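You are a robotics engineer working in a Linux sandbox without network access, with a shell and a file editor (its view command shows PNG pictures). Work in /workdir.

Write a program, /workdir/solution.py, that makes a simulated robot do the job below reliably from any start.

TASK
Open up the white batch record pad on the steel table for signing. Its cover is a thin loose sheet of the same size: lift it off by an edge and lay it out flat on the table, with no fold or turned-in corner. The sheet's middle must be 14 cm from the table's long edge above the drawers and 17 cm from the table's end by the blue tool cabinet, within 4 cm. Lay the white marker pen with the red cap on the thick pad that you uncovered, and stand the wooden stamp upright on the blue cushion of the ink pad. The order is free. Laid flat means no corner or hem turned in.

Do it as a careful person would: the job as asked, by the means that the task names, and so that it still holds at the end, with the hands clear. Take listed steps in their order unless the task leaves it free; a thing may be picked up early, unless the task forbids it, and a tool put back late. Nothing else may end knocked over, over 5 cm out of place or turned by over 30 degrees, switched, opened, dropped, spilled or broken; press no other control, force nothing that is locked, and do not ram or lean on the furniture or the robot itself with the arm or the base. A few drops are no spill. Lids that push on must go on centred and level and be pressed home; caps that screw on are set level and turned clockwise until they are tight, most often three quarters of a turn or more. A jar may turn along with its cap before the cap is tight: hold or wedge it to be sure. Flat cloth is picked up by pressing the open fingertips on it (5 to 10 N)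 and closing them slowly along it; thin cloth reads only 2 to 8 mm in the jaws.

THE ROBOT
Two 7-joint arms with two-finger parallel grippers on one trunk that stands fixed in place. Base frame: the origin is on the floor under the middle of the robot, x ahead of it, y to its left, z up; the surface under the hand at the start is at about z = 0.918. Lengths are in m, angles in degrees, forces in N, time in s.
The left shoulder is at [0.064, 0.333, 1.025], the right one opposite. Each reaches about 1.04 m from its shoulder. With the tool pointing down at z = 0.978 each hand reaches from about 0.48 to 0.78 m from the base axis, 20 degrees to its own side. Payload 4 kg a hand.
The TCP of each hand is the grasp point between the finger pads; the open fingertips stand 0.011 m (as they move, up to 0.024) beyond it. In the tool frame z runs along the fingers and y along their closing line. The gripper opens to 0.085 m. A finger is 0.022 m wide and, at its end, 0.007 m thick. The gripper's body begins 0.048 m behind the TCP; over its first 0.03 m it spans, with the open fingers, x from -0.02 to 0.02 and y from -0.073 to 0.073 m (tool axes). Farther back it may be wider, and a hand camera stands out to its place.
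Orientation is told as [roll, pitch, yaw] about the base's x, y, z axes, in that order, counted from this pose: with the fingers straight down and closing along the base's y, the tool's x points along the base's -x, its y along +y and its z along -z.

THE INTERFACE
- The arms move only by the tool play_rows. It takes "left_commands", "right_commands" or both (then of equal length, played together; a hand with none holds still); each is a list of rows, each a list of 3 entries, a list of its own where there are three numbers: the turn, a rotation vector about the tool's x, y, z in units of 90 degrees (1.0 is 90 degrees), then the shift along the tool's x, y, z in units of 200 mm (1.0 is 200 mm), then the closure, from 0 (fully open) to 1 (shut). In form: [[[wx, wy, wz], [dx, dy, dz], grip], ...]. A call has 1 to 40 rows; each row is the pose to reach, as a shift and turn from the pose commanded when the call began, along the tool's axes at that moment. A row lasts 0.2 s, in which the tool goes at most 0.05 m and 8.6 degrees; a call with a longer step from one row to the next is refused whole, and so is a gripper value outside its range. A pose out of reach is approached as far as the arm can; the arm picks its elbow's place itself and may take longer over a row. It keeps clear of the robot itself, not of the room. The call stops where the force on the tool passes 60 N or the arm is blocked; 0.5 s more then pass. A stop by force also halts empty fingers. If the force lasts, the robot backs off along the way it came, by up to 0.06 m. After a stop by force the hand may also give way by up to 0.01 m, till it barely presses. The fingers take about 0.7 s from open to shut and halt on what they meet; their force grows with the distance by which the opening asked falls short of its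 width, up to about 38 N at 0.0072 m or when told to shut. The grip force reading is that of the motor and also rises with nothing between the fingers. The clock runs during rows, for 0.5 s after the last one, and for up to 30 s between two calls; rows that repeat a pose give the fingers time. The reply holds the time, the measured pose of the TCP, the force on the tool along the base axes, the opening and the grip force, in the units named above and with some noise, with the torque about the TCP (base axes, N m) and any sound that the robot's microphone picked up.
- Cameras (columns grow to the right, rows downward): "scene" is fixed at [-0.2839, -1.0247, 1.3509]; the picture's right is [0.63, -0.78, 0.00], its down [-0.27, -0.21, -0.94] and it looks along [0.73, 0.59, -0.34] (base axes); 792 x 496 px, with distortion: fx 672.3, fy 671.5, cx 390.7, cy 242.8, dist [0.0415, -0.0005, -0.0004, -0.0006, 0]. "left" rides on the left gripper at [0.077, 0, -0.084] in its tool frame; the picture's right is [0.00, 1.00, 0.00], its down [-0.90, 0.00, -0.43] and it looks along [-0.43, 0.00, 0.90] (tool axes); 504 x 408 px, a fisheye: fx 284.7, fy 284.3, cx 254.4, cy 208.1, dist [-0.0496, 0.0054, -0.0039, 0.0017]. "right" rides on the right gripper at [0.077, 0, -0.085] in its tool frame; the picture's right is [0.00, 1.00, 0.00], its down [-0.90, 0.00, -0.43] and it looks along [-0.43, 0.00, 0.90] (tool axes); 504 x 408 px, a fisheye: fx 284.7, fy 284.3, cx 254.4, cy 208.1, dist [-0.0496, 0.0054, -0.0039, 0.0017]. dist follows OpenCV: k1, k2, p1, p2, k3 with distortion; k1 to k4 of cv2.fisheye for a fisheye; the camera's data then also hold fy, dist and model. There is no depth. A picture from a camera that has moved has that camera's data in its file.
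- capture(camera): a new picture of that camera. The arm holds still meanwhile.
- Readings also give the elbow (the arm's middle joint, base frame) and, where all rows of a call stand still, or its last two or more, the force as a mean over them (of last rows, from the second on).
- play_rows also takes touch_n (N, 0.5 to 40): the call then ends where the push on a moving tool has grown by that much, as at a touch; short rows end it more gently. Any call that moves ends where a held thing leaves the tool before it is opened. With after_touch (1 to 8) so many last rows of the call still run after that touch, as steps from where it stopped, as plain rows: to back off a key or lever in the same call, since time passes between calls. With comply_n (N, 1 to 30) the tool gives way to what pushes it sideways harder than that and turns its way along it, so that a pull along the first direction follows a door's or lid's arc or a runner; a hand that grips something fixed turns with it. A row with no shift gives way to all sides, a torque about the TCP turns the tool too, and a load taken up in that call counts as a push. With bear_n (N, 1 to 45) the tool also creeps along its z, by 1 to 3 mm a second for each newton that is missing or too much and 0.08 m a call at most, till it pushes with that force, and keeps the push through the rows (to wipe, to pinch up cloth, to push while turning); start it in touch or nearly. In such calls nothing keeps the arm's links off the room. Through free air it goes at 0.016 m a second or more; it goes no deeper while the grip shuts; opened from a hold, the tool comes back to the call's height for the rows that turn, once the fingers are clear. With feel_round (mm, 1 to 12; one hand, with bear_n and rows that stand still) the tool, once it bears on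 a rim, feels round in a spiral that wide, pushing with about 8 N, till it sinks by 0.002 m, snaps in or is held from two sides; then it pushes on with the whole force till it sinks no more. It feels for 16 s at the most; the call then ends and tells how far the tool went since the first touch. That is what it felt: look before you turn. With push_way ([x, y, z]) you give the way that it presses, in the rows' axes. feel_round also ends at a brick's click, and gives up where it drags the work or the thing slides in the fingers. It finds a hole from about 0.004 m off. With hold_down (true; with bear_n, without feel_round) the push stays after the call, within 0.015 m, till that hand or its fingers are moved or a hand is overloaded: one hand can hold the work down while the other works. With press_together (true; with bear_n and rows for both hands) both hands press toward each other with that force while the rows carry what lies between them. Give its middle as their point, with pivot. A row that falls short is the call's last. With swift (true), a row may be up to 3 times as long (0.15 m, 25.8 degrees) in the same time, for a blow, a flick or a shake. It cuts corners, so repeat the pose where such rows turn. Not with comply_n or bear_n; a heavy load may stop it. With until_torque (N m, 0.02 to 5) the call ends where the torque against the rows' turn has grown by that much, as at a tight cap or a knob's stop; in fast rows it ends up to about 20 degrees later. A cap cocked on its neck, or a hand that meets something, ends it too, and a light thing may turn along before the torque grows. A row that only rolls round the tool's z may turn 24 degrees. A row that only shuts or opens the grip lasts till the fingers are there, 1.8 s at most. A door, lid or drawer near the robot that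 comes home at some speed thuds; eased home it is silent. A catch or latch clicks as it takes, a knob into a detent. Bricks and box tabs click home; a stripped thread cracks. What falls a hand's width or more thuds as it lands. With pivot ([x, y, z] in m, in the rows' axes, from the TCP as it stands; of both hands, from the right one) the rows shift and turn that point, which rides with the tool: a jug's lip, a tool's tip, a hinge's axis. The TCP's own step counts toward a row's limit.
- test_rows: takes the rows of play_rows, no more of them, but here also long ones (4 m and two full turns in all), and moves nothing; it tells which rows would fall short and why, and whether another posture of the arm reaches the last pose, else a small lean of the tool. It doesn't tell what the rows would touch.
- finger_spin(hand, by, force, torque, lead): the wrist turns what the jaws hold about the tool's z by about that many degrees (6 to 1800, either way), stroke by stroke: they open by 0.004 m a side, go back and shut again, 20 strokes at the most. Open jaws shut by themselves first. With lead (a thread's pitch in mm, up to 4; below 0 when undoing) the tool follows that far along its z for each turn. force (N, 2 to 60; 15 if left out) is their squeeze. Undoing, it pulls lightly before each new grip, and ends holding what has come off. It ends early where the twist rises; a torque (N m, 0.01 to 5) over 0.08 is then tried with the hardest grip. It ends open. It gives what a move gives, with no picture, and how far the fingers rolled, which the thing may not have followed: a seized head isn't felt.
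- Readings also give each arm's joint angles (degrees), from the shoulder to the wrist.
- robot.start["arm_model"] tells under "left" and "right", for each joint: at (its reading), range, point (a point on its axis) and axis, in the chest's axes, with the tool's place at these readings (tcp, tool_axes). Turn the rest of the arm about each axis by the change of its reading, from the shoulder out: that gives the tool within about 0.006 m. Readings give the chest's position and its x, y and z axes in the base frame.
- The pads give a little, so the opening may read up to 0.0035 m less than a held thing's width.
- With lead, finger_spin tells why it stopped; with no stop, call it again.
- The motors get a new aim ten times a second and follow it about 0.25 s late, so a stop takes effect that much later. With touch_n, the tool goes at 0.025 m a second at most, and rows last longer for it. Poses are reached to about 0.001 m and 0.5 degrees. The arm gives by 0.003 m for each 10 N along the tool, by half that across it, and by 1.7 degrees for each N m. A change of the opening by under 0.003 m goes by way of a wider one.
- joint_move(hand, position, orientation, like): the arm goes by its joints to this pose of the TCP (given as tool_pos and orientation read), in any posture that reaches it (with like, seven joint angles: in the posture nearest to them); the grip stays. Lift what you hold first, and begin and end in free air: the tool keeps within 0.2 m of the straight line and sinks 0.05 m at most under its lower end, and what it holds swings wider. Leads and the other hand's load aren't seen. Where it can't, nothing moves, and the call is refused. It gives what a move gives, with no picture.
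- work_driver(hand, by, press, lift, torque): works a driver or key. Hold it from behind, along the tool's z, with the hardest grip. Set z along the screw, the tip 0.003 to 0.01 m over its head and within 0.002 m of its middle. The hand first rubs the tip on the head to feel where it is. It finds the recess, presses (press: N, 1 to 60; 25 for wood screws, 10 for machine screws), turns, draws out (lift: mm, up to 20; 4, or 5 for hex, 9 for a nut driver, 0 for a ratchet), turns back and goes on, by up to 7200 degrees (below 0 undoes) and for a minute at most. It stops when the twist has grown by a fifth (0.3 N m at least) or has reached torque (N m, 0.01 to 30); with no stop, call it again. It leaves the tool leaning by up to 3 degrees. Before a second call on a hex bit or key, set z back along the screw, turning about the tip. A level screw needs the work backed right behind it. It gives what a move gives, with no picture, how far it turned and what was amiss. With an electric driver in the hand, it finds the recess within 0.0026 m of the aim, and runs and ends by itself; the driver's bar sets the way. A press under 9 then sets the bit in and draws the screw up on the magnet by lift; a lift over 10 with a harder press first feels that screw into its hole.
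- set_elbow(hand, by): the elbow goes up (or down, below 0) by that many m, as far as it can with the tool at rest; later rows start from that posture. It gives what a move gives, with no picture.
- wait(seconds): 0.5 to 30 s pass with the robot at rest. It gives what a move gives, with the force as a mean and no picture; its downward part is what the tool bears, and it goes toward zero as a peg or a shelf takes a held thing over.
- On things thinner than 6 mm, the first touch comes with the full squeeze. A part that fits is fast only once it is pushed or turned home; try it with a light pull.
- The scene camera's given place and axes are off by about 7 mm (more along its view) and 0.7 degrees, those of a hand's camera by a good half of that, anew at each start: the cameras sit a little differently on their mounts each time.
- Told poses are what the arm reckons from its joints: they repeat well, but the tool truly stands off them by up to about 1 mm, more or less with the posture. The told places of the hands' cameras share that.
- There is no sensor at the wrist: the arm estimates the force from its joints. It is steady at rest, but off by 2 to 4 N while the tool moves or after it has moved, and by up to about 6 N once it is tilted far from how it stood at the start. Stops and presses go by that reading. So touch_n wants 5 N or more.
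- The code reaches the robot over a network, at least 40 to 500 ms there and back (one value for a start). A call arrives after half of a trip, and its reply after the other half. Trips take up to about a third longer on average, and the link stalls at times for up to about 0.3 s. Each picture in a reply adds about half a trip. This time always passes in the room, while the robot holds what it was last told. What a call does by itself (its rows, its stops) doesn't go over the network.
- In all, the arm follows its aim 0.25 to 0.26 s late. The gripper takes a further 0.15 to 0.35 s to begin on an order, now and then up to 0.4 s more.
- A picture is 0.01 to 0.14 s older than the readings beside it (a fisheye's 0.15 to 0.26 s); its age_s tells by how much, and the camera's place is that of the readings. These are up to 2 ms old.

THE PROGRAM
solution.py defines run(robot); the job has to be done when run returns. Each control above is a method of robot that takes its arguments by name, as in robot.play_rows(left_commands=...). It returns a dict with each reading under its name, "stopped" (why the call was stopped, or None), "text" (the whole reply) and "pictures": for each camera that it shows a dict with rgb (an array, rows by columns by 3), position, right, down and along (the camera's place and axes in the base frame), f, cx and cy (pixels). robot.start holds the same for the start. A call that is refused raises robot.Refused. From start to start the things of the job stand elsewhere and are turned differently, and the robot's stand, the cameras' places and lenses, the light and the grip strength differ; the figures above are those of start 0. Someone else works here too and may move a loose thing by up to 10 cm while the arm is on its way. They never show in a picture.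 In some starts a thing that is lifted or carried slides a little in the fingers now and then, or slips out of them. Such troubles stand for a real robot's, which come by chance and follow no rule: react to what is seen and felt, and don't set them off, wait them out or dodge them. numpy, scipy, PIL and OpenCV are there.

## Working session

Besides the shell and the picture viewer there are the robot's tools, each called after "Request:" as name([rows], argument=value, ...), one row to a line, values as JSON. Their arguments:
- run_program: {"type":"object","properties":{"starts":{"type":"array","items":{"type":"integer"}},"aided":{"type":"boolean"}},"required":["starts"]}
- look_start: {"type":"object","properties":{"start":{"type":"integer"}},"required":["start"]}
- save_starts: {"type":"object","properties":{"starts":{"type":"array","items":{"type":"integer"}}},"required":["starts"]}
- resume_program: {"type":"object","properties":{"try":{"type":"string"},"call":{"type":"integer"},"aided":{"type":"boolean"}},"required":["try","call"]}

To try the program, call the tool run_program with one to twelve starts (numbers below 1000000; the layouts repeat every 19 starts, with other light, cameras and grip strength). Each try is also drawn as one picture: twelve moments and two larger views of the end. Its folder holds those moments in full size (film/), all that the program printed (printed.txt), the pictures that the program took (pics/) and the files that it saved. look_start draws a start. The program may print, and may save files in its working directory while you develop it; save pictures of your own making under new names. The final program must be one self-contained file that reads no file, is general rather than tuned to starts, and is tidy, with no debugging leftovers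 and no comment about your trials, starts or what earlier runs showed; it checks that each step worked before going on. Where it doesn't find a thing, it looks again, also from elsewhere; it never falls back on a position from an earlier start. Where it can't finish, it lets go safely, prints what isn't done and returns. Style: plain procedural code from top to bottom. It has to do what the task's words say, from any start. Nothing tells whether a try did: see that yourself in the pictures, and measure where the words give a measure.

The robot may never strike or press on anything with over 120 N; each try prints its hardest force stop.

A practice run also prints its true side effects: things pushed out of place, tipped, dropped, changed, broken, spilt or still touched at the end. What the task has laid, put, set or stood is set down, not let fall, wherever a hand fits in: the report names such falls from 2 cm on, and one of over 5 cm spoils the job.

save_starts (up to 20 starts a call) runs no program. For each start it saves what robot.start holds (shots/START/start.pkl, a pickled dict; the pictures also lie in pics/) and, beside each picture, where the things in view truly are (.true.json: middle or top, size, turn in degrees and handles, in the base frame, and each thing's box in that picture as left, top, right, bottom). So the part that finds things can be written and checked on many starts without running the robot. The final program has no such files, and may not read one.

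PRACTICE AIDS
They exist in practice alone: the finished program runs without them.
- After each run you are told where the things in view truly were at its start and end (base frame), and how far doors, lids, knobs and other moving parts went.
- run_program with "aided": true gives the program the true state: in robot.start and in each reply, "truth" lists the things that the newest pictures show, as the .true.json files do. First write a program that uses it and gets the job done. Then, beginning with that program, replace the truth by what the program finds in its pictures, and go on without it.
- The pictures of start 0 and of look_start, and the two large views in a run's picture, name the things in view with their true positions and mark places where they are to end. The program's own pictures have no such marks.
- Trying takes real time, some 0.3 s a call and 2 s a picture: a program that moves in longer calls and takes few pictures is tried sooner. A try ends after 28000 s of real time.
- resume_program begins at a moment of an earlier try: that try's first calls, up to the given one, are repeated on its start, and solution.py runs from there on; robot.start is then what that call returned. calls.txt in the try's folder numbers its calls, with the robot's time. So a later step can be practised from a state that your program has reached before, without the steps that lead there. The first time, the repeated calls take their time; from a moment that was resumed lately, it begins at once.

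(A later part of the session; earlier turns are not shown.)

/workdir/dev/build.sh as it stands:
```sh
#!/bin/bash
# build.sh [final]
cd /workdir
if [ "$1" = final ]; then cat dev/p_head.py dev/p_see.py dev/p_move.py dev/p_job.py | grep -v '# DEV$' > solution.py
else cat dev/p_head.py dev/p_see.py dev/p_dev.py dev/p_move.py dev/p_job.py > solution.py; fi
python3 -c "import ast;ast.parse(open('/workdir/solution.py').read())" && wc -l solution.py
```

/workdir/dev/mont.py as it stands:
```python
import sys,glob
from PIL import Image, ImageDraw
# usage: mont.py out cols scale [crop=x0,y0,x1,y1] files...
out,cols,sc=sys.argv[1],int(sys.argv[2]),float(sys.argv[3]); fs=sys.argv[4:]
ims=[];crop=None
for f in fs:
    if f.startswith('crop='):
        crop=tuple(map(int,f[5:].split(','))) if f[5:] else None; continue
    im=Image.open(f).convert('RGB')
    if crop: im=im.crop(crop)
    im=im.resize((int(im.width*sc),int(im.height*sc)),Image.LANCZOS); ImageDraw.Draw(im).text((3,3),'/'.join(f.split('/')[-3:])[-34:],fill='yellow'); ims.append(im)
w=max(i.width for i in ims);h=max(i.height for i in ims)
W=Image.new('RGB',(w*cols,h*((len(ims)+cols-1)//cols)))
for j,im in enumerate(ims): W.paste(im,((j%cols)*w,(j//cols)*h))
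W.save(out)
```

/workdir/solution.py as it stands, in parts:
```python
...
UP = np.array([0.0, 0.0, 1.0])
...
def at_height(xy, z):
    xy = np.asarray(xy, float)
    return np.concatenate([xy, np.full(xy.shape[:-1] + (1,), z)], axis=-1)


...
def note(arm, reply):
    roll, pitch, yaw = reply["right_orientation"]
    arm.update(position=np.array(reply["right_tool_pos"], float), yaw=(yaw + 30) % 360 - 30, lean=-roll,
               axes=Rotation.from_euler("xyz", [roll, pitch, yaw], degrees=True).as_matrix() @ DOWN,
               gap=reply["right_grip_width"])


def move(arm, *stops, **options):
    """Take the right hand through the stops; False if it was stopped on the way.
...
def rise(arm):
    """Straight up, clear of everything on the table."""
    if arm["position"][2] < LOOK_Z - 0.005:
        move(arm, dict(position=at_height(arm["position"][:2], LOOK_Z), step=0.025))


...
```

```bash
cd /workdir; cat dev/p_dev.py dev/p_move.py dev/p_job.py
```

```text
def log(arm, reply, pose, options):
    off = (arm["position"] - pose[:3]) * 1000
    if reply["stopped"] or options or np.linalg.norm(off) > 2.5 or pose[5] < 0.001 or abs(wrap(arm["yaw"] - pose[3])) > 1.5:
        print("  t%.0f" % reply["t"], arm["position"].round(4).tolist(), "off", off.round(1).tolist(), "yaw %.0f lean %.0f" % (arm["yaw"], arm["lean"]),
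              "w %.4f f %.1f" % (arm["gap"], reply["right_grasp_force"]), "F", reply["right_force"], options or "", (reply["stopped"] or "")[:60])


def report(name, fit):
    print(name, fit["xy"].round(4).tolist(), "%.1f" % fit["angle"], "%.2f" % fit["score"])


import builtins
LOG = open("log.txt", "w")


def print(*words):
    builtins.print(*words, file=LOG, flush=True)
    if words and isinstance(words[0], (bool, str)) and (isinstance(words[0], bool) or words[0].startswith(("Not", "Done", "Gave"))):
        builtins.print(*words)


# ---------------------------------------------------------------- the arm

def tool_axes(yaw, lean=0.0):
    """Fingers down, turned by yaw and then leaned about the tool's x."""
    return Rotation.from_euler("ZX", [yaw, -lean], degrees=True).as_matrix() @ DOWN


def tip_length(width):
    """How far the fingertips stand beyond the TCP at this opening."""
    return np.sqrt(0.057 ** 2 - (width / 2 - 0.006) ** 2) - 0.033


def wrist_yaws(angle):
    """The yaws that put the tool's x on the line of angle and that the wrist can take anywhere."""
    return [yaw for yaw in (angle % 180, angle % 180 + 180) if 55 <= yaw <= 305]


def note(arm, reply):
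    roll, pitch, yaw = reply["right_orientation"]
    arm.update(position=np.array(reply["right_tool_pos"], float), yaw=(yaw + 30) % 360 - 30, lean=-roll,
               axes=Rotation.from_euler("xyz", [roll, pitch, yaw], degrees=True).as_matrix() @ DOWN,
               gap=reply["right_grip_width"])


def move(arm, *stops, **options):
    """Take the right hand through the stops; False if it was stopped on the way.

    A stop names what changes of position, yaw, lean and width, and may set the step of a row
    or the least number of rows. An empty stop is a short rest.
    """
    now, poses = np.array([*arm["position"], arm["yaw"], arm["lean"], arm["width"]]), []
    for stop in stops:
        then = np.array([*stop.get("position", now[:3]), stop.get("yaw", now[3]), stop.get("lean", now[4]),
                         stop.get("width", now[5])])
        count = max(stop.get("rows", 1), np.linalg.norm(then[:3] - now[:3]) / stop.get("step", 0.035),
                    abs(then[3:5] - now[3:5]).sum() / 7.5)
        poses += list(np.linspace(now, then, int(np.ceil(count)) + 1)[1:])
        now = then
    for first in range(0, len(poses), 40):
        rows = []
        for *position, yaw, lean, width in poses[first:first + 40]:
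            turn = Rotation.from_matrix(arm["axes"].T @ tool_axes(yaw, lean)).as_rotvec(degrees=True) / 90
            shift = (position - arm["position"]) @ arm["axes"] / 0.2
            rows.append([turn.tolist(), shift.tolist(), float(np.clip(1 - width / OPEN, 0, 1))])
        reply = arm["robot"].play_rows(right_commands=rows, **options)
        note(arm, reply)
        arm["width"] = width
        log(arm, reply, poses[first:first + 40][-1], options)  # DEV
        if reply["stopped"]:
            return False
    return True


def take_posture(arm, xy, z):
    """Go by the joints to a posture with the elbow up and out, from which every later pose is in reach."""
    toward = np.degrees(np.arctan2(xy[1] + 0.333, xy[0] - 0.064))
    like = [toward - 10, 14, -5, 100, 0, 70, -90 - toward]
    note(arm, arm["robot"].joint_move(hand="right", position=[float(xy[0]), float(xy[1]), z], orientation=[0, 0, 90],
                                      like=[float(angle) for angle in like]))


def rise(arm):
    """Straight up, clear of everything on the table."""
    if arm["position"][2] < LOOK_Z - 0.005:
        move(arm, dict(position=at_height(arm["position"][:2], LOOK_Z), step=0.025))


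def look(arm):
    picture = dict(arm["robot"].capture(camera="right")["pictures"]["right"])
    for key in ("position", "right", "down", "along", "dist"):
        picture[key] = np.array(picture[key], float)
    picture["position"] += arm["axes"] @ arm["camera_shift"]
    return make_view(picture, arm["gap"])


def look_from(arm, xy, yaw, z=LOOK_Z):
    """Hold the open hand over a place and take a picture."""
    rise(arm)
    move(arm, dict(position=at_height(xy, z), yaw=yaw, lean=0, width=OPEN), {})
    return look(arm)


def touch_down(arm, z, depth):
    """Sink till something at the TCP's height z is felt, by depth more at the most; True if it was felt."""
    return not move(arm, dict(position=at_height(arm["position"][:2], z - depth), step=0.0015), touch_n=5)


def search(arm, find, name, last=None):
    """Look for a thing round where it was last seen, then over the whole table from two sides."""
    nearby = [] if last is None else [(np.minimum(last["xy"], [0.58, 0.0]), yaw) for yaw in (90, 180, 270)]
    everywhere = [((x, y), yaw) for yaw in (90, 200) for y in np.arange(-0.05, -0.8, -0.18) for x in (0.38, 0.55)]
    for xy, yaw in nearby + everywhere:
        found = find(look_from(arm, xy, yaw, SURVEY_Z))
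        if found:
            return found[0]
    raise RuntimeError(f"the {name} was not found")


# ---------------------------------------------------------------- getting to know the table

def calibrate(arm, cover):
    """Looks at the closed pad from four sides tell how far the camera sits off its given place."""
    for _ in range(3):
        rows, places = [], []
        for yaw, aside in ((270, 0.05), (270, -0.05), (90, -0.05), (90, 0.05)):
            view = look_from(arm, cover["xy"] + [aside, 0], yaw)
            for fit in find_prints(view)[:1]:
                slope = (fit["xy"] - view["position"][:2]) / (view["position"][2] - PAD_Z)
                rows.append(np.hstack([np.eye(2), -np.column_stack([np.eye(2), slope]) @ arm["axes"]]))
                places.append(fit["xy"])
                angle = fit["angle"]
        if len(places) == 4:
            solution = np.linalg.lstsq(np.vstack(rows), np.hstack(places), rcond=None)[0]
            print("calib", solution.round(4), (1000 * (np.vstack(rows) @ solution - np.hstack(places))).round(1))  # DEV
            if abs(np.vstack(rows) @ solution - np.hstack(places)).max() < 0.003:
                arm["camera_shift"] = solution[2:]
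                return dict(xy=solution[:2], angle=angle)
        cover = search(arm, find_prints, "pad", cover)
    raise RuntimeError("the pad was not seen clearly")


def measure_goal(arm, pad):
    """The cover's goal from the table's corner, once two looks agree on it."""
    goals = []
    for shift, height in (((0, -0.13), 0.21), ((-0.03, -0.2), 0.19), ((0.02, -0.17), 0.25), ((-0.04, -0.25), 0.23),
                          ((0.04, -0.1), 0.23), ((0, -0.3), 0.25)):
        goal = find_sheet_goal(look_from(arm, pad["xy"] + shift, 0, TABLE_Z + height), pad)
        print("goal", goal)  # DEV
        if goal is not None:
            for other in goals:
                if apart(goal, other) < 0.012:
                    return dict(xy=(goal["xy"] + other["xy"]) / 2)
            goals.append(goal)
    raise RuntimeError("the table's corner was not found")


def survey(arm):
    """Sweep the table in a zigzag and note where everything is."""
    places = [((0.42, 0.50, 0.45)[i % 3], 0.01 - 0.05 * i) for i in range(13)]
    take_posture(arm, places[0], SURVEY_Z)
    views = [look_from(arm, xy, 90, SURVEY_Z) for xy in places]

    def locate(find, name):
        found = best_first([fit for view in views[::2] for fit in find(view)])
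        report(name, found[0]) if found else print("no", name)  # DEV
        return found[0] if found else search(arm, find, name)
    cover = calibrate(arm, locate(find_prints, "pad"))
    for view in views:
        view["position"] += tool_axes(90) @ arm["camera_shift"]
    pad = dict(cover, angle=wrap(cover["angle"] + 180))
    scene = dict(cover=cover, pad=pad, goal=measure_goal(arm, pad), cushion=locate(find_cushions, "ink pad"),
                 stamp=locate(find_stamps, "stamp"), marker=locate(find_pens, "marker"))
    obstacles = find_obstacles(views)
    scene["obstacles"] = obstacles[np.linalg.norm(obstacles[:, :2] - scene["stamp"]["xy"], axis=1) > 0.04]
    return scene


# ---------------------------------------------------------------- the cover

def over_pad(cover, pad):
    offset = cover["xy"] - pad["xy"]
    return abs(offset @ heading(pad["angle"])) < 0.065 and abs(offset @ heading(pad["angle"] + 90)) < 0.045


def find_covers(view, pad):
    """Prints that are not the pad's own, on the pad or on the table."""
    covers = []
    for fit in find_prints(view):
        if not over_pad(fit, pad):
            covers.append(fit_pattern(view, "ink", PRINT, TABLE_Z + 0.001, fit))
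        elif abs(wrap(fit["angle"] - pad["angle"])) > 45:
            covers.append(fit)
    return covers


def slide_cover(arm, cover, z, target):
    """Ease the cover along under the shut fingertips till its middle is at the target."""
    contact = z + tip_length(0)
    move(arm, dict(position=at_height(cover["xy"], contact + 0.03), width=0),
         dict(position=at_height(cover["xy"], contact + 0.01), rows=3))
    if touch_down(arm, contact, 0.008):
        move(arm, dict(rows=2), dict(position=at_height(target, arm["position"][2]), step=0.003), {}, bear_n=3)
    move(arm, dict(position=arm["position"] + 0.02 * UP, step=0.01))


def carry_cover(arm, cover, goal):
    """Take the cover by its overhanging edge and lay it out at the goal; False if the fingers stay empty."""
    facing = wrap(cover["angle"] + 90, 180)
    yaw, ahead = facing + 90, at_height(heading(facing), 0)

    def lower_tip_at(place, lean, width, **pace):
        reach = tool_axes(yaw, lean) @ [0, width / 2, tip_length(width)]
        return dict(position=place - reach, yaw=yaw, lean=lean, width=width, **pace)

    # The lower fingertip comes down on the table before the edge, slides under it, and the fingers shut.
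    before = at_height(cover["xy"], TABLE_Z) - (SHEET_SHORT / 2 + 0.006) * ahead
    take_posture(arm, cover["xy"], LOOK_Z)
    move(arm, dict(width=0.02))
    move(arm, lower_tip_at(before + 0.032 * UP, 43, 0.02), lower_tip_at(before + 0.012 * UP, 43, 0.02, rows=3))
    if move(arm, lower_tip_at(before - 0.003 * UP, 43, 0.02, step=0.001), touch_n=5):
        return False
    move(arm, dict(position=arm["position"] + 0.010 * ahead, step=0.002), touch_n=15)
    move(arm, dict(width=0))
    move(arm, dict(position=arm["position"] + 0.003 * ahead + 0.025 * UP, step=0.005))
    if arm["gap"] < 0.0002:
        move(arm, dict(width=0.02))
        return False

    # The cover hangs clear of the pad on its way; its far edge lands first and the hand backs off as it sinks.
    tip = arm["position"] + tip_length(0) * arm["axes"][:, 2]
    end = at_height(goal["xy"], TABLE_Z + 0.02) - (SHEET_SHORT / 2 - 0.003) * ahead
    if move(arm, lower_tip_at(tip + 0.022 * ahead + 0.08 * UP, 55, 0, step=0.008),
            lower_tip_at(end + 0.035 * ahead + 0.095 * UP, 55, 0, step=0.012)):
        move(arm, lower_tip_at(end + 0.005 * ahead + 0.04 * UP, 55, 0, step=0.006),
             lower_tip_at(end, 55, 0, step=0.006), touch_n=10)
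    lower = arm["position"] - 0.004 * UP
    move(arm, dict(width=0.008), dict(position=lower, rows=2), dict(position=lower - 0.022 * ahead, rows=4),
         dict(position=lower - 0.022 * ahead + 0.05 * UP, rows=3))
    return True


def open_pad(arm, scene):
    """Get the cover off the pad and flat on its goal; True once it is seen there."""
    pad, goal = scene["pad"], scene["goal"]
    ahead = heading(wrap(pad["angle"] + 90, 180))

    def find(view):
        return find_covers(view, pad)
    for _ in range(16):
        found = find(look_from(arm, scene["cover"]["xy"], 90))
        cover = found[0] if found else search(arm, find, "cover", scene["cover"])
        expected, scene["cover"] = scene["cover"], cover
        report("cover", cover)  # DEV
        if not found or apart(cover, expected) > 0.02:
            continue
        if apart(cover, goal) < 0.012:
            return True
        if not over_pad(cover, pad):
            slide_cover(arm, cover, TABLE_Z, goal["xy"])
            scene["cover"] = goal
        elif abs((pad["xy"] - cover["xy"]) @ ahead - OVERHANG) > 0.003:
            aside = np.clip(LEANING_Y - pad["xy"][1], -0.04, 0) * np.array([-ahead[1], ahead[0]])
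            scene["cover"] = dict(xy=pad["xy"] - OVERHANG * ahead + aside)
            slide_cover(arm, cover, PAD_Z, scene["cover"]["xy"])
        elif carry_cover(arm, cover, goal):
            scene["cover"] = goal
    return False


# ---------------------------------------------------------------- the stamp and the marker

# How a thing is taken: its half length and thickness, the TCP's height over its foot for the last
# look and for the grip, the opening on the way in, and the shifts along it that the grip may have.
STAMP = dict(name="stamp", find=find_stamps, half=0.031, thickness=0.031, glance=0.125, hold=0.062,
             opening=0.055, shifts=(0,))
MARKER = dict(name="marker", find=find_pens, half=0.068, thickness=0.018, glance=0.09, hold=0.026,
              opening=0.034, shifts=(0, -0.012, 0.012, -0.024, 0.024, -0.034, 0.034))


def hand_boxes(width):
    """Fingers, links, knuckles and camera in the tool's axes: least x, greatest x, half y, greatest z."""
    return [(-0.011, 0.011, width / 2 + 0.008, 0.024), (-0.02, 0.02, width / 2 + 0.031, -0.018),
            (-0.03, 0.03, 0.07, -0.05), (-0.06, 0.10, 0.04, -0.065)]


def crowding(obstacles, position, yaw, boxes):
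    """0 if every obstacle is well clear of the boxes; it grows as they come near or inside."""
    x, y, z = ((obstacles - position) @ tool_axes(yaw)).T
    gaps = [np.max([least - x, x - most, abs(y) - half, z - lowest], axis=0) for least, most, half, lowest in boxes]
    return float((np.maximum(0.008 - np.min(gaps, axis=0), 0) ** 2).sum() * 1e4)


def obstacles_for(scene, kind):
    """What stands in the way of this thing: for the marker, the stamp does too."""
    if kind is STAMP:
        return scene["obstacles"]
    stamp = grid(scene["stamp"]["xy"], 0, (0.02, 0.02), 0.004).reshape(-1, 2)
    return np.vstack([scene["obstacles"], at_height(stamp, CUSHION_Z + KNOB_HEIGHT + KNOB_RADIUS)])


def plan_grasp(arm, scene, kind):
    """The grip across the thing that leaves the hand room, as near to its middle as may be."""
    thing, obstacles, grasps = scene[kind["name"]], obstacles_for(scene, kind), []
    for yaw in wrist_yaws(thing["angle"]):
        for shift in kind["shifts"]:
            position = at_height(thing["xy"] + shift * heading(thing["angle"]), TABLE_Z + kind["hold"])
            cost = crowding(obstacles, position, yaw, hand_boxes(kind["opening"])) + 100 * abs(shift)
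            grasps.append(dict(position=position, yaw=yaw, score=-cost - abs(yaw - arm["yaw"]) / 200))
    return best_first(grasps)[0]


def holds(arm, kind):
    return abs(arm["gap"] - kind["thickness"]) < 0.006


def let_go(arm, kind):
    """Open the fingers and draw them straight up."""
    move(arm, dict(width=kind["opening"]))
    move(arm, dict(position=arm["position"] + 0.04 * UP, step=0.012))
    rise(arm)


def pick_up(arm, scene, kind):
    """Take the thing, looking at it twice on the way down; True if it is in the fingers."""
    name, find = kind["name"], kind["find"]
    rise(arm)
    for z, width in ((LOOK_Z, OPEN), (TABLE_Z + kind["glance"], kind["opening"])):
        grasp = plan_grasp(arm, scene, kind)
        move(arm, dict(position=at_height(grasp["position"][:2], z), yaw=grasp["yaw"], lean=0, width=width), {})
        found, expected = find(look(arm)), scene[name]
        scene[name] = found[0] if found else search(arm, find, name, expected)
        report(name + ("" if found else " searched"), scene[name])  # DEV
        if not found or apart(scene[name], expected) > 0.02:
            return False
    grasp = plan_grasp(arm, scene, kind)
    print("grasp", grasp)  # DEV
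    if abs(grasp["yaw"] - arm["yaw"]) > 15:
        return False
    move(arm, dict(position=grasp["position"] + 0.045 * UP, yaw=grasp["yaw"], rows=2))
    if not move(arm, dict(position=grasp["position"], step=0.004), touch_n=6):
        move(arm, dict(position=arm["position"] + 0.002 * UP))
    if np.linalg.norm(arm["position"] - grasp["position"]) < 0.022:
        move(arm, dict(width=0), {})
        if holds(arm, kind):
            return True
    let_go(arm, kind)
    return False


def plan_carry(first, last, boxes, obstacles):
    """Stops between two poses (x, y, z, yaw), as low and as straight as the obstacles allow."""
    middle, side = (first + last) / 2, np.array([first[1] - last[1], last[0] - first[0], 0, 0])
    ways = []
    for lift in (0.03, 0.075, 0.12):
        for bow in (0, -0.2, 0.2, -0.4, 0.4):
            for yaw in (middle[3], first[3], last[3]):
                stops = np.array([first, middle + bow * side, last])
                stops[:, 2], stops[1, 3] = first[2] + lift, yaw
                if stops[1, 0] >= min(first[0], last[0]):
                    poses = np.vstack([np.linspace(a, b, 8) for a, b in zip(stops, stops[1:])])
                    cost = max(crowding(obstacles, pose[:3], pose[3], boxes) for pose in poses)
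                    ways.append(dict(stops=stops, score=-cost - 300 * lift - 5 * abs(bow)))
    print("carry", best_first(ways)[0]["stops"].round(3).tolist(), best_first(ways)[0]["score"])  # DEV
    return [dict(position=stop[:3], yaw=stop[3], step=0.015) for stop in best_first(ways)[0]["stops"]]


def bring(arm, scene, kind, target, z, still_there):
    """Carry the thing in hand to the target and set it down there, lined up with it."""
    thing = scene[kind["name"]]
    offset = (thing["xy"] - arm["position"][:2]) @ arm["axes"][:2, 0]
    yaw = min(wrist_yaws(target["angle"]), key=lambda yaw: abs(yaw - arm["yaw"]))
    first = np.array([*arm["position"], arm["yaw"]])
    last = np.array([*(target["xy"] + offset * heading(yaw)), z + kind["hold"], yaw])
    load = (offset - kind["half"], offset + kind["half"], kind["thickness"] / 2, kind["hold"])
    stops = plan_carry(first, last, hand_boxes(kind["thickness"]) + [load], obstacles_for(scene, kind))
    for leg in (stops[:1], stops[1:]):
        move(arm, *leg, {})
        if not holds(arm, kind):
            scene[kind["name"]] = dict(thing, xy=arm["position"][:2])
            return
    if still_there(look(arm)):
        scene[kind["name"]] = dict(target)
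    else:
        move(arm, *stops[::-1], {})
        last = first
    for _ in range(2):
        if touch_down(arm, last[2], 0.01) and arm["position"][2] < last[2] + 0.004:
            break
    let_go(arm, kind)


def stand_stamp(arm, scene):
    """Get the stamp to stand on the cushion; True once it is seen there."""
    def check_cushion(view):
        fit = fit_pattern(view, "blue", CUSHION, CUSHION_Z, scene["cushion"], "bare")
        report("cushion", fit)  # DEV
        return fit if fit["score"] > 0.75 and apart(fit, scene["cushion"]) < 0.012 else None
    for _ in range(10):
        view = look_from(arm, scene["cushion"]["xy"], wrist_yaws(scene["cushion"]["angle"])[0])
        cushion = scene["cushion"] = check_cushion(view) or search(arm, find_cushions, "ink pad", scene["cushion"])
        for stamp in find_stamps(view, CUSHION_Z):
            report("stamp", stamp)  # DEV
            if apart(stamp, cushion) < 0.012:
                return True
        if pick_up(arm, scene, STAMP):
            bring(arm, scene, STAMP, cushion, CUSHION_Z, check_cushion)
    return False


def lay_marker(arm, scene):
    """Get the marker to lie on the open pad; True once it is seen there."""
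    def check_pad(view):
        fit = fit_pattern(view, "ink", PRINT, PAD_Z, scene["pad"], "bare")
        report("pad", fit)  # DEV
        return fit if fit["score"] > 0.72 and apart(fit, scene["pad"]) < 0.015 else None

    def find_pads(view):
        return [fit for fit in find_prints(view) if apart(fit, scene["cover"]) > 0.05]
    for _ in range(10):
        view = look_from(arm, scene["pad"]["xy"], 90)
        pad = scene["pad"] = check_pad(view) or search(arm, find_pads, "pad", scene["pad"])
        for marker in find_pens(view, PAD_Z):
            report("marker", marker)  # DEV
            if apart(marker, pad) < 0.025 and scene["marker"].get("laid"):
                return True
        if pick_up(arm, scene, MARKER):
            bring(arm, scene, MARKER, dict(pad, laid=True), PAD_Z, lambda view: True)
    return False


def run(robot):
    arm = dict(robot=robot, width=OPEN, camera_shift=np.zeros(3))
    note(arm, robot.start)
    robot.joint_move(hand="left", position=[0.38, 0.30, 1.25], orientation=[0, 0, 30],
                     like=list(robot.start["left_joint angles"]))
    scene = survey(arm)
    print(open_pad(arm, scene))
    print(stand_stamp(arm, scene))
    print(lay_marker(arm, scene))
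    look_from(arm, scene["pad"]["xy"], 90, SURVEY_Z)
```

```bash
cd /workdir/runs; cat 018_start4/log.txt; echo ------; cat 018_start10/log.txt; ls 018_start4 018_start4/pics | head -80
```

```text
pad [0.4232, -0.5746] -90.8 0.88
calib [ 0.4184 -0.5794  0.0045  0.0046 -0.0007] [-0.   0.4  0.  -0.4 -0.  -0.1  0.   0.1]
goal {'xy': array([ 0.42036605, -0.79944592]), 'angle': np.float64(-90.0)}
goal {'xy': array([ 0.41795731, -0.79745981]), 'angle': np.float64(-91.0)}
ink pad [0.4494, -0.2526] -10.9 0.96
stamp [0.7013, -0.2937] 15.7 0.98
marker [0.3195, -0.4335] -79.5 0.96
cover [0.4175, -0.5798] -90.9 0.91
  t70 [0.4166, -0.5792, 0.9584] off [-0.9, 0.6, -0.3] yaw 90 lean 0 w 0.0000 f 34.0 F [0.9, -0.5, -0.1]  
  t73 [0.4174, -0.5797, 0.9486] off [0.8, -0.5, 7.9] yaw 90 lean -0 w 0.0000 f 33.4 F [-0.3, -0.1, 0.2] {'touch_n': 5} stopped in row 10 (right hand): the force on the tool change
  t75 [0.4038, -0.5796, 0.9486] off [0.4, -0.3, 0.0] yaw 90 lean 0 w 0.0000 f 32.2 F [3.0, -1.7, 2.9] {'bear_n': 3} 
  t76 [0.4031, -0.5788, 0.9496] off [-0.7, 0.8, -19.0] yaw 90 lean -0 w 0.0000 f 33.7 F [1.4, -0.9, 0.4]  stopped in row 2 (right hand): the force on the tool passed 
  t78 [0.4035, -0.5786, 1.089] off [0.4, 0.2, 1.0] yaw 90 lean 0 w 0.0000 f 34.4 F [0.7, -0.6, -0.5]  
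cover [0.4045, -0.5793] -90.7 0.91
  t89 [0.3361, -0.5787, 0.9457] off [-1.0, -0.2, 6.4] yaw 89 lean 43 w 0.0204 f 0.2 F [1.4, -2.0, 3.0] {'touch_n': 5} stopped in row 12 (right hand): the force on the tool change
  t91 [0.3462, -0.5794, 0.9463] off [0.1, -0.6, 0.6] yaw 89 lean 43 w 0.0204 f 0.0 F [-3.8, -1.7, 3.0] {'touch_n': 15} 
  t92 [0.347, -0.5786, 0.9449] off [0.8, 0.8, -1.4] yaw 90 lean 43 w 0.0013 f 41.4 F [-0.6, -1.3, 1.1]  
  t94 [0.3499, -0.5781, 0.9703] off [-0.1, 0.5, 0.4] yaw 90 lean 43 w 0.0013 f 42.1 F [-0.1, -1.4, -0.4]  
  t100 [0.3839, -0.7986, 1.0466] off [-1.4, -0.6, 0.0] yaw 89 lean 55 w 0.0013 f 41.9 F [-1.4, -3.0, -0.1]  
  t105 [0.351, -0.7975, 0.9523] off [0.7, 0.1, 0.7] yaw 89 lean 55 w 0.0013 f 42.1 F [-1.3, -1.6, 0.9] {'touch_n': 10} 
cover [0.4185, -0.7999] -92.0 0.90
True
cushion [0.4496, -0.2518] -11.1 0.97
  t120 [0.6908, -0.2923, 1.0866] off [-10.5, 1.4, -1.4] yaw 195 lean 0 w 0.0848 f 0.1 F [-0.8, -0.3, -1.0]  
stamp [0.6992, -0.2938] 18.2 0.98
stamp [0.7002, -0.2943] 17.1 0.97
grasp {'position': array([ 0.70018629, -0.29425145,  0.98      ]), 'yaw': np.float64(197.05323395185096), 'score': np.float64(-0.005733830240745164)}
  t126 [0.7005, -0.2947, 0.9799] off [0.3, -0.4, -0.1] yaw 197 lean -0 w 0.0547 f 0.1 F [0.6, 0.8, 1.0] {'touch_n': 6} 
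  t128 [0.7005, -0.2947, 0.9804] off [0.0, 0.0, 0.5] yaw 197 lean -0 w 0.0312 f 41.4 F [0.8, 0.4, 0.9]  
carry [[0.7, -0.295, 1.01, 197.0], [0.575, -0.273, 1.01, 182.949], [0.45, -0.252, 1.01, 168.897]] -9.0
  t129 [0.7007, -0.2949, 1.0101] off [0.2, -0.2, -0.3] yaw 197 lean -0 w 0.0312 f 41.5 F [-0.5, -1.0, 0.0]  
  t133 [0.4493, -0.2518, 1.0102] off [-0.5, 0.0, -0.2] yaw 169 lean -0 w 0.0312 f 41.6 F [0.0, -0.4, -1.6]  
cushion [0.4496, -0.2525] -11.0 0.98
  t137 [0.45, -0.252, 0.9942] off [0.7, -0.2, 10.2] yaw 169 lean -0 w 0.0312 f 41.9 F [0.9, -0.4, 1.8] {'touch_n': 5} stopped in row 14 (right hand): the force on the tool change
cushion [0.4496, -0.2512] -11.0 0.97
stamp [0.4488, -0.252] 169.9 0.95
True
pad [0.4194, -0.573] 96.1 0.56
marker [0.3179, -0.4325] -79.4 0.94
marker [0.317, -0.4318] -79.2 0.91
grasp {'position': array([ 0.31704559, -0.43178262,  0.944     ]), 'yaw': np.float64(100.79882639623759), 'score': np.float64(-0.0019941319811879053)}
  t158 [0.3175, -0.4319, 0.9438] off [0.5, -0.1, -0.2] yaw 101 lean -0 w 0.0340 f 0.1 F [-1.1, 0.9, 0.2] {'touch_n': 6} 
  t159 [0.3175, -0.4319, 0.9438] off [0.0, 0.0, 0.0] yaw 101 lean -0 w 0.0168 f 41.1 F [-1.0, 1.2, 0.4]  
carry [[0.318, -0.432, 0.974, 100.9], [0.365, -0.506, 0.974, 95.397], [0.413, -0.58, 0.974, 89.893]] -9.0
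  t160 [0.3177, -0.4315, 0.9745] off [0.2, 0.4, 0.7] yaw 101 lean -0 w 0.0168 f 42.1 F [-1.2, -1.1, -0.3]  
  t164 [0.413, -0.5804, 0.9722] off [-0.3, -0.3, -1.6] yaw 90 lean -0 w 0.0168 f 41.1 F [-0.9, -0.9, -0.1]  
  t168 [0.4132, -0.5805, 0.9506] off [0.2, -0.1, 9.6] yaw 90 lean -0 w 0.0168 f 41.6 F [0.3, -1.2, 0.9] {'touch_n': 5} stopped in row 19 (right hand): the force on the tool change
pad [0.4126, -0.5798] 89.6 0.88
marker [0.412, -0.5811] -90.3 0.95
True
------
pad [0.4202, -0.5276] -90.7 0.90
calib [ 0.4193 -0.5268 -0.0019  0.0006  0.0037] [ 0.1  0.2 -0.1 -0.2  0.1  0.1 -0.1 -0.1]
goal {'xy': array([ 0.42132455, -0.74476142]), 'angle': np.float64(-90.0)}
goal {'xy': array([ 0.41891581, -0.74477531]), 'angle': np.float64(-91.0)}
ink pad [0.4802, -0.1441] 174.1 0.97
stamp [0.3766, -0.2792] 27.4 0.98
marker [0.3136, -0.348] 85.7 0.95
cover [0.4193, -0.5272] -90.6 0.91
  t64 [0.4196, -0.5272, 0.9588] off [0.3, 0.0, 0.1] yaw 90 lean -0 w 0.0000 f 23.2 F [0.8, 0.2, 1.4]  
  t67 [0.4201, -0.5274, 0.9492] off [0.5, -0.2, 8.5] yaw 90 lean 0 w 0.0000 f 23.4 F [2.0, -0.2, 0.2] {'touch_n': 5} stopped in row 10 (right hand): the force on the tool change
  t71 [0.4043, -0.5596, 0.9492] off [0.3, 0.2, 0.0] yaw 90 lean 0 w 0.0000 f 22.7 F [0.4, 1.4, 5.0] {'bear_n': 3} 
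  t72 [0.4039, -0.5598, 0.9675] off [-0.4, -0.2, -1.7] yaw 90 lean 0 w 0.0000 f 23.7 F [-0.4, -0.7, -0.6]  
  t73 [0.4037, -0.5592, 1.0882] off [-0.2, 0.6, 0.2] yaw 90 lean 0 w 0.0000 f 23.0 F [1.2, 1.0, 0.9]  
cover [0.4025, -0.5596] -90.3 0.90
  t84 [0.3347, -0.5588, 0.9449] off [-0.3, 0.4, 5.6] yaw 90 lean 43 w 0.0200 f 0.0 F [2.5, -0.3, 0.8] {'touch_n': 5} stopped in row 14 (right hand): the force on the tool change
  t85 [0.3444, -0.5592, 0.9456] off [-0.3, -0.3, 0.7] yaw 90 lean 43 w 0.0200 f 0.1 F [-2.8, -1.4, 4.4] {'touch_n': 15} 
  t87 [0.3449, -0.5587, 0.9444] off [0.5, 0.5, -1.2] yaw 90 lean 43 w 0.0011 f 32.2 F [-0.1, -0.6, 0.4]  
  t88 [0.348, -0.5597, 0.9698] off [0.1, -1.0, 0.4] yaw 90 lean 43 w 0.0011 f 31.9 F [-0.4, -0.8, -2.9]  
  t94 [0.3873, -0.7438, 1.0458] off [1.1, 0.8, -0.8] yaw 90 lean 55 w 0.0011 f 32.0 F [0.9, -0.5, -1.2]  
  t99 [0.3516, -0.7444, 0.952] off [0.4, 0.0, 0.4] yaw 90 lean 55 w 0.0011 f 31.4 F [1.7, -0.5, -1.0] {'touch_n': 10} 
cover [0.4173, -0.7454] -90.7 0.90
True
cushion [0.4801, -0.1406] 174.0 0.97
stamp [0.3751, -0.2792] 27.6 0.99
stamp [0.3748, -0.2794] 27.5 0.98
grasp {'position': array([ 0.37482393, -0.2794499 ,  0.98      ]), 'yaw': np.float64(207.54298944109829), 'score': np.float64(-0.000214947205491427)}
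  t118 [0.3753, -0.2793, 0.9802] off [0.5, 0.1, 0.2] yaw 208 lean -0 w 0.0551 f 0.1 F [-0.2, -0.4, 1.0] {'touch_n': 6} 
  t119 [0.3752, -0.2793, 0.9805] off [-0.1, 0.0, 0.3] yaw 208 lean -0 w 0.0313 f 31.7 F [0.2, -0.4, 1.1]  
carry [[0.375, -0.279, 1.01, 207.5], [0.428, -0.21, 1.01, 190.751], [0.481, -0.141, 1.01, 174.001]] -9.0
  t120 [0.3748, -0.2792, 1.0105] off [-0.4, 0.1, 0.0] yaw 208 lean -0 w 0.0313 f 31.7 F [0.7, -2.2, -0.6]  
  t124 [0.4805, -0.1404, 1.0108] off [-0.0, 0.2, 0.3] yaw 174 lean 0 w 0.0313 f 31.8 F [-0.8, -1.5, 0.1]  
cushion [0.4801, -0.1406] 174.8 0.98
  t127 [0.4806, -0.1401, 0.9942] off [0.1, 0.3, 10.2] yaw 174 lean 0 w 0.0313 f 31.8 F [-2.0, -0.2, 0.3] {'touch_n': 5} stopped in row 15 (right hand): the force on the tool change
cushion [0.4804, -0.1401] 174.1 0.97
stamp [0.4795, -0.1401] -4.5 0.95
True
pad [0.4192, -0.5277] 90.0 0.91
marker [0.3135, -0.3454] 85.4 0.95
marker [0.3132, -0.3446] 85.6 0.92
grasp {'position': array([ 0.31315377, -0.34459871,  0.944     ]), 'yaw': np.float64(85.64020562537587), 'score': np.float64(-0.0017010281268793647)}
  t144 [0.3128, -0.3442, 0.9443] off [-0.4, 0.4, 0.3] yaw 86 lean -0 w 0.0335 f 0.0 F [0.3, -0.8, -0.1] {'touch_n': 6} 
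  t146 [0.3128, -0.3442, 0.9445] off [0.0, 0.0, 0.2] yaw 86 lean -0 w 0.0000 f 26.1 F [-0.1, -0.4, -0.1]  
pad [0.4194, -0.5272] 89.8 0.92
marker [0.3806, -0.3533] 78.9 0.89
marker [0.3772, -0.3468] 79.0 0.95
pad [0.4192, -0.5276] 89.7 0.92
marker [0.3805, -0.3533] 79.0 0.89
marker [0.3781, -0.3473] 78.7 0.95
marker [0.3776, -0.346] 78.6 0.92
grasp {'position': array([ 0.37759597, -0.34600913,  0.944     ]), 'yaw': np.float64(78.63712818398847), 'score': np.float64(-0.00031435908005768455)}
  t167 [0.3776, -0.3459, 0.9434] off [0.0, 0.1, -0.6] yaw 79 lean -0 w 0.0340 f 0.2 F [-0.2, 0.8, 0.4] {'touch_n': 6} 
  t168 [0.3779, -0.346, 0.9447] off [0.3, -0.1, 1.3] yaw 79 lean -0 w 0.0167 f 31.5 F [0.5, -0.5, 0.7]  
carry [[0.378, -0.346, 0.975, 78.6], [0.399, -0.437, 0.975, 84.168], [0.419, -0.528, 0.975, 89.737]] -9.0
  t169 [0.3775, -0.3458, 0.9746] off [-0.4, 0.2, -0.1] yaw 79 lean -0 w 0.0167 f 31.5 F [0.5, 0.9, 0.0]  
  t173 [0.4186, -0.5282, 0.9746] off [-0.6, -0.6, -0.1] yaw 89 lean -0 w 0.0167 f 32.2 F [0.6, 1.0, -0.9]  
  t177 [0.4182, -0.5274, 0.9516] off [-0.4, 0.8, 10.6] yaw 90 lean -0 w 0.0167 f 31.8 F [-0.6, -0.8, 0.5] {'touch_n': 5} stopped in row 19 (right hand): the force on the tool change
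pad [0.4194, -0.5277] 89.8 0.88
marker [0.4178, -0.5283] 89.3 0.94
True
018_start4:
calls.txt
film
film.png
log.txt
pics
printed.txt
solution.py

018_start4/pics:
000_left.json
000_left.png
000_right.json
000_right.png
000_scene.json
000_scene.png
005_right.json
005_right.png
007_right.json
007_right.png
009_right.json
009_right.png
012_right.json
012_right.png
014_right.json
014_right.png
016_right.json
016_right.png
019_right.json
019_right.png
021_right.json
021_right.png
023_right.json
023_right.png
025_right.json
025_right.png
028_right.json
028_right.png
030_right.json
030_right.png
032_right.json
032_right.png
035_right.json
035_right.png
037_right.json
037_right.png
040_right.json
040_right.png
042_right.json
042_right.png
045_right.json
045_right.png
047_right.json
047_right.png
050_right.json
050_right.png
059_right.json
059_right.png
076_right.json
076_right.png
079_right.json
079_right.png
081_right.json
081_right.png
083_right.json
083_right.png
091_right.json
091_right.png
098_right.json
098_right.png
100_right.json
100_right.png
102_right.json
102_right.png
105_right.json
105_right.png
107_right.json
107_right.png
114_right.json
114_right.png
```

```bash
cd /workdir/runs; sed -n 48,62p 018_start4/calls.txt | cut -c1-400; cat 018_start4/printed.txt; cd ..; python3 dev/mont.py dev/m.png 3 1 runs/018_start4/pics/050_right.png runs/018_start4/pics/059_right.png runs/018_start4/pics/076_right.png runs/018_start4/pics/098_right.png runs/018_start4/pics/100_right.png runs/018_start4/pics/114_right.png
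```

```text
48 79.9 s play_rows
49 80.0 s capture
50 81.5 s joint_move
51 82.8 s play_rows
52 85.8 s play_rows
53 88.9 s play_rows
54 90.8 s play_rows
55 92.1 s play_rows
56 94.0 s play_rows
57 100.4 s play_rows
58 105.2 s play_rows
59 107.9 s play_rows
60 109.5 s play_rows
61 111.9 s play_rows
62 112.1 s capture
True
True
True
```

View /workdir/dev/m.png

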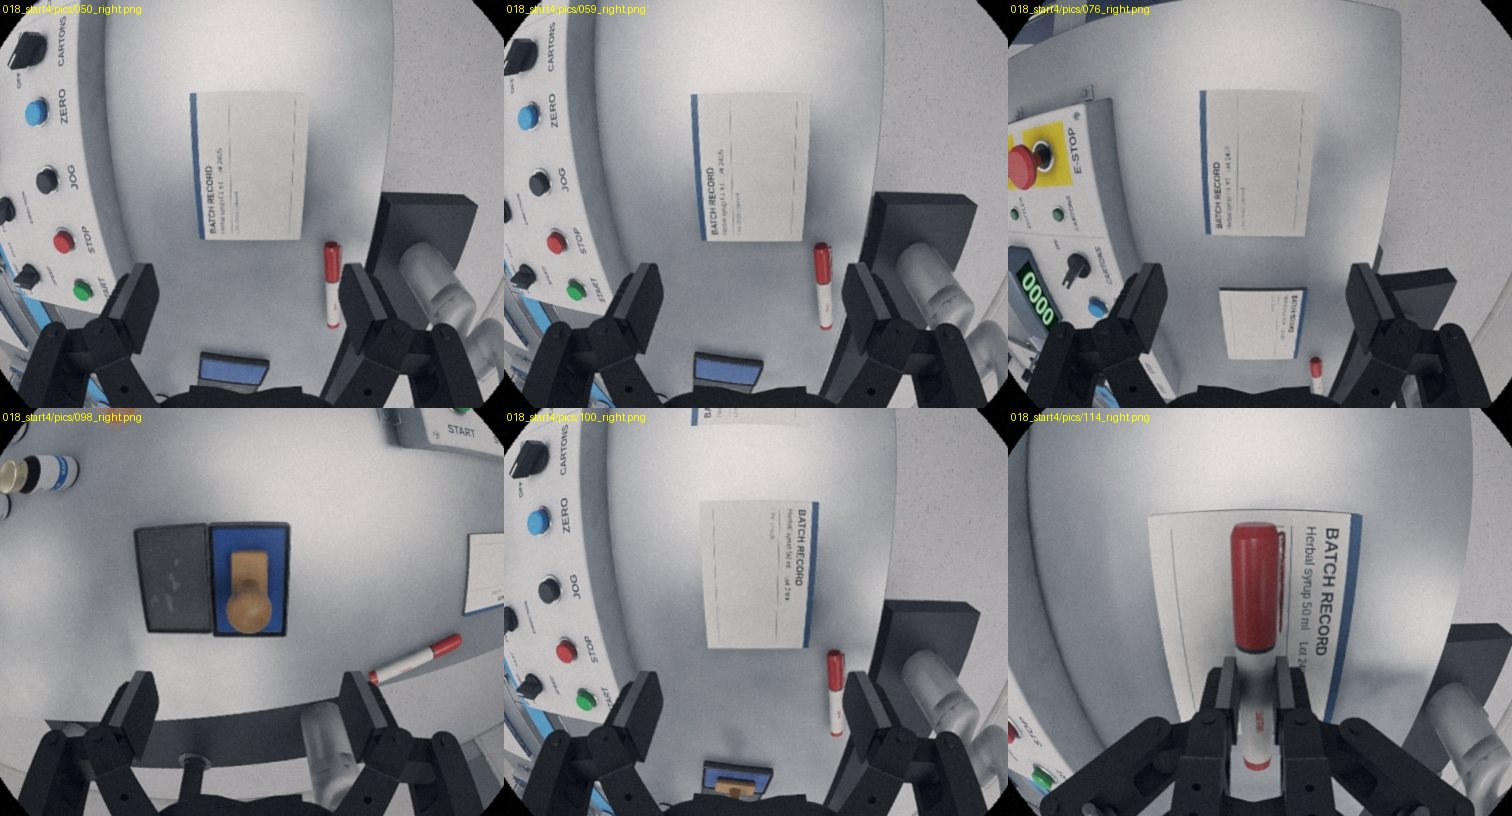

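```bash
cd /workdir; sed -n 38,50p runs/018_start4/calls.txt; cat dev/e12.py; cat dev/e11.py | head -40
```

```text
38 52.4 s capture
39 54.1 s play_rows
40 54.3 s capture
41 67.8 s play_rows
42 67.9 s capture
43 70.5 s play_rows
44 73.1 s play_rows
45 75.4 s play_rows
46 76.5 s play_rows
47 78.3 s play_rows
48 79.9 s play_rows
49 80.0 s capture
50 81.5 s joint_move

def run(robot):
    print = builtins.print
    arm = dict(robot=robot, width=OPEN, camera_shift=np.zeros(3), empty_squeeze=0.0)
    note(arm, robot.start)
    def sheet():
        r = robot.capture(camera="right")
        return [t for t in r["truth"] if t["name"] == "batch record sheet"][0]
    def tip_at(place, lean, width, **pace):
        reach = tool_axes(yaw, lean) @ [0, width / 2, tip_length(width)]
        return dict(position=place - reach, yaw=yaw, lean=lean, width=width, **pace)
    def depth():
        c = np.array(sheet()["own_corners"])
        tip = arm["position"] + arm["axes"] @ [0, 0, tip_length(0)]
        return "%.1f w%.1f" % (1000 * (tip - c[:2].mean(0)) @ arm["axes"][:, 2], 1000 * arm["gap"])
    for lean, over, width in VARIANTS:
        c = np.array(sheet()["own_corners"]).mean(0)
        slide_cover(arm, dict(xy=c[:2]), PAD_Z, np.array([0.37 - over, -0.58]))
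        rise(arm)
        C = np.array(sheet()["own_corners"]); c = C.mean(0)
        d = (C[2:].mean(0) - C[:2].mean(0))[:2]
        facing = np.degrees(np.arctan2(d[1], d[0])); yaw, ahead = facing + 90, at_height(heading(facing), 0)
        edge = at_height(c[:2], TABLE_Z) - 0.0525 * ahead
        move(arm, dict(width=width))
        move(arm, tip_at(edge - 0.006 * ahead + 0.032 * UP, lean, width), tip_at(edge - 0.006 * ahead + 0.012 * UP, lean, width, rows=3))
        move(arm, tip_at(edge - 0.006 * ahead - 0.003 * UP, lean, width, step=0.001), touch_n=5)
        move(arm, dict(position=arm["position"] + 0.010 * ahead, step=0.002), touch_n=15)
        move(arm, dict(width=0))
        g0 = arm["gap"]
        move(arm, dict(position=arm["position"] + 0.003 * ahead + 0.025 * UP, step=0.005))
        d1 = depth()
        tip = arm["position"] + arm["axes"] @ [0, 0, tip_length(0)]
        move(arm, tip_at(tip + 0.022 * ahead + 0.08 * UP, 55, 0, step=0.008))
        d2 = depth()
        end = np.array([0.3175, -0.58, PAD_Z + 0.018])
        move(arm, tip_at(end + 0.005 * ahead + 0.04 * UP, 55, 0, step=0.006), tip_at(end, 55, 0, step=0.006), touch_n=10)
        here = arm["position"]
        move(arm, dict(width=0.008), dict(position=here - 0.004 * UP, rows=2), dict(position=here - 0.02 * ahead - 0.004 * UP, rows=4), dict(position=here - 0.02 * ahead + 0.05 * UP, rows=3))
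        look_from(arm, [0.36, -0.58], 90)
        t = sheet()
        print(lean, "over %.1f" % (370 - 1000 * c[0]), width, "g0", g0, "depth", d1, "|", d2, "| end", t["centre"], [k[2] for k in t["own_corners"]], t["top_z"], t["lies_open"])

def run(robot):
    print = builtins.print
    arm = dict(robot=robot, width=OPEN, camera_shift=np.zeros(3), empty_squeeze=0.0)
    note(arm, robot.start)
    def corners():
        r = robot.capture(camera="right")
        return np.array([t for t in r["truth"] if t["name"] == "batch record sheet"][0]["own_corners"])
    yaw, ahead = 90, np.array([1.0, 0, 0])
    def tip_at(place, lean, width, **pace):
        reach = tool_axes(yaw, lean) @ [0, width / 2, tip_length(width)]
        return dict(position=place - reach, yaw=yaw, lean=lean, width=width, **pace)
    width = 0.014
    for lean in (48, 40, 32):
        c = corners().mean(0)
        if lean != 48:
            slide_cover(arm, dict(xy=c[:2]), PAD_Z, np.array([0.348, -0.58]))
            rise(arm)
            c = corners().mean(0)
        edge = np.array([c[0] - 0.0525, c[1], TABLE_Z])
        move(arm, dict(width=width))
        move(arm, tip_at(edge - 0.007 * ahead + 0.032 * UP, lean, width), tip_at(edge - 0.007 * ahead + 0.012 * UP, lean, width, rows=3))
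        move(arm, tip_at(edge - 0.007 * ahead - 0.003 * UP, lean, width, step=0.001), touch_n=5)
        p = arm["position"].copy()
        out = []
        for i in range(8):
            move(arm, dict(position=p + (0.002 + 0.0017 * i) * ahead, step=0.003), dict(position=p + (0.0105 + 0.0017 * i) * ahead, step=0.002), touch_n=15)
            tip = arm["position"] + arm["axes"] @ [0, arm["gap"] / 2, tip_length(arm["gap"])]
            c = corners()
            e = c[:, 0].mean() - 0.0525
            out.append("%.0f:%.1f(z%.1f)" % ((0.3175 - e) * 1000, (tip[0] - e) * 1000, (c[:2, 2].mean() - TABLE_Z) * 1000))
        print(lean, "tip z %.1f" % ((tip[2] - TABLE_Z) * 1000), *out)
        move(arm, dict(position=arm["position"] - 0.012 * ahead, step=0.004), dict(position=arm["position"] - 0.012 * ahead + 0.04 * UP))
        look_from(arm, [0.36, -0.58], 90)
```

```bash
cd /workdir; cp solution.py dev/sol_018.py; cat > dev/e13.py <<'EOF'

def run(robot):
    print = builtins.print
    arm = dict(robot=robot, width=0.0, camera_shift=np.zeros(3))
    note(arm, robot.start)
    print(robot.start["text"])
    orig = robot.play_rows
    class R:
        def play_rows(self, **k):
            r = orig(**k); print(k, "\n->", r["text"]); return r
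        def capture(self, **k): return robot.capture(**k)
    arm["robot"] = R()
    move(arm, dict(rows=2), dict(position=at_height([0.4034, -0.5793], arm["position"][2]), step=0.003), {}, bear_n=3)
    r = robot.wait(seconds=0.5); print(r["text"])
    move(arm, dict(position=arm["position"] + 0.02 * UP, step=0.01))
    rise(arm)
    r = robot.capture(camera="right")
    print([(t["name"], t.get("centre"), t.get("top_z")) for t in r["truth"]])
EOF
dev/build.sh; cat dev/e13.py >> solution.py
```

```text
772 solution.py
```

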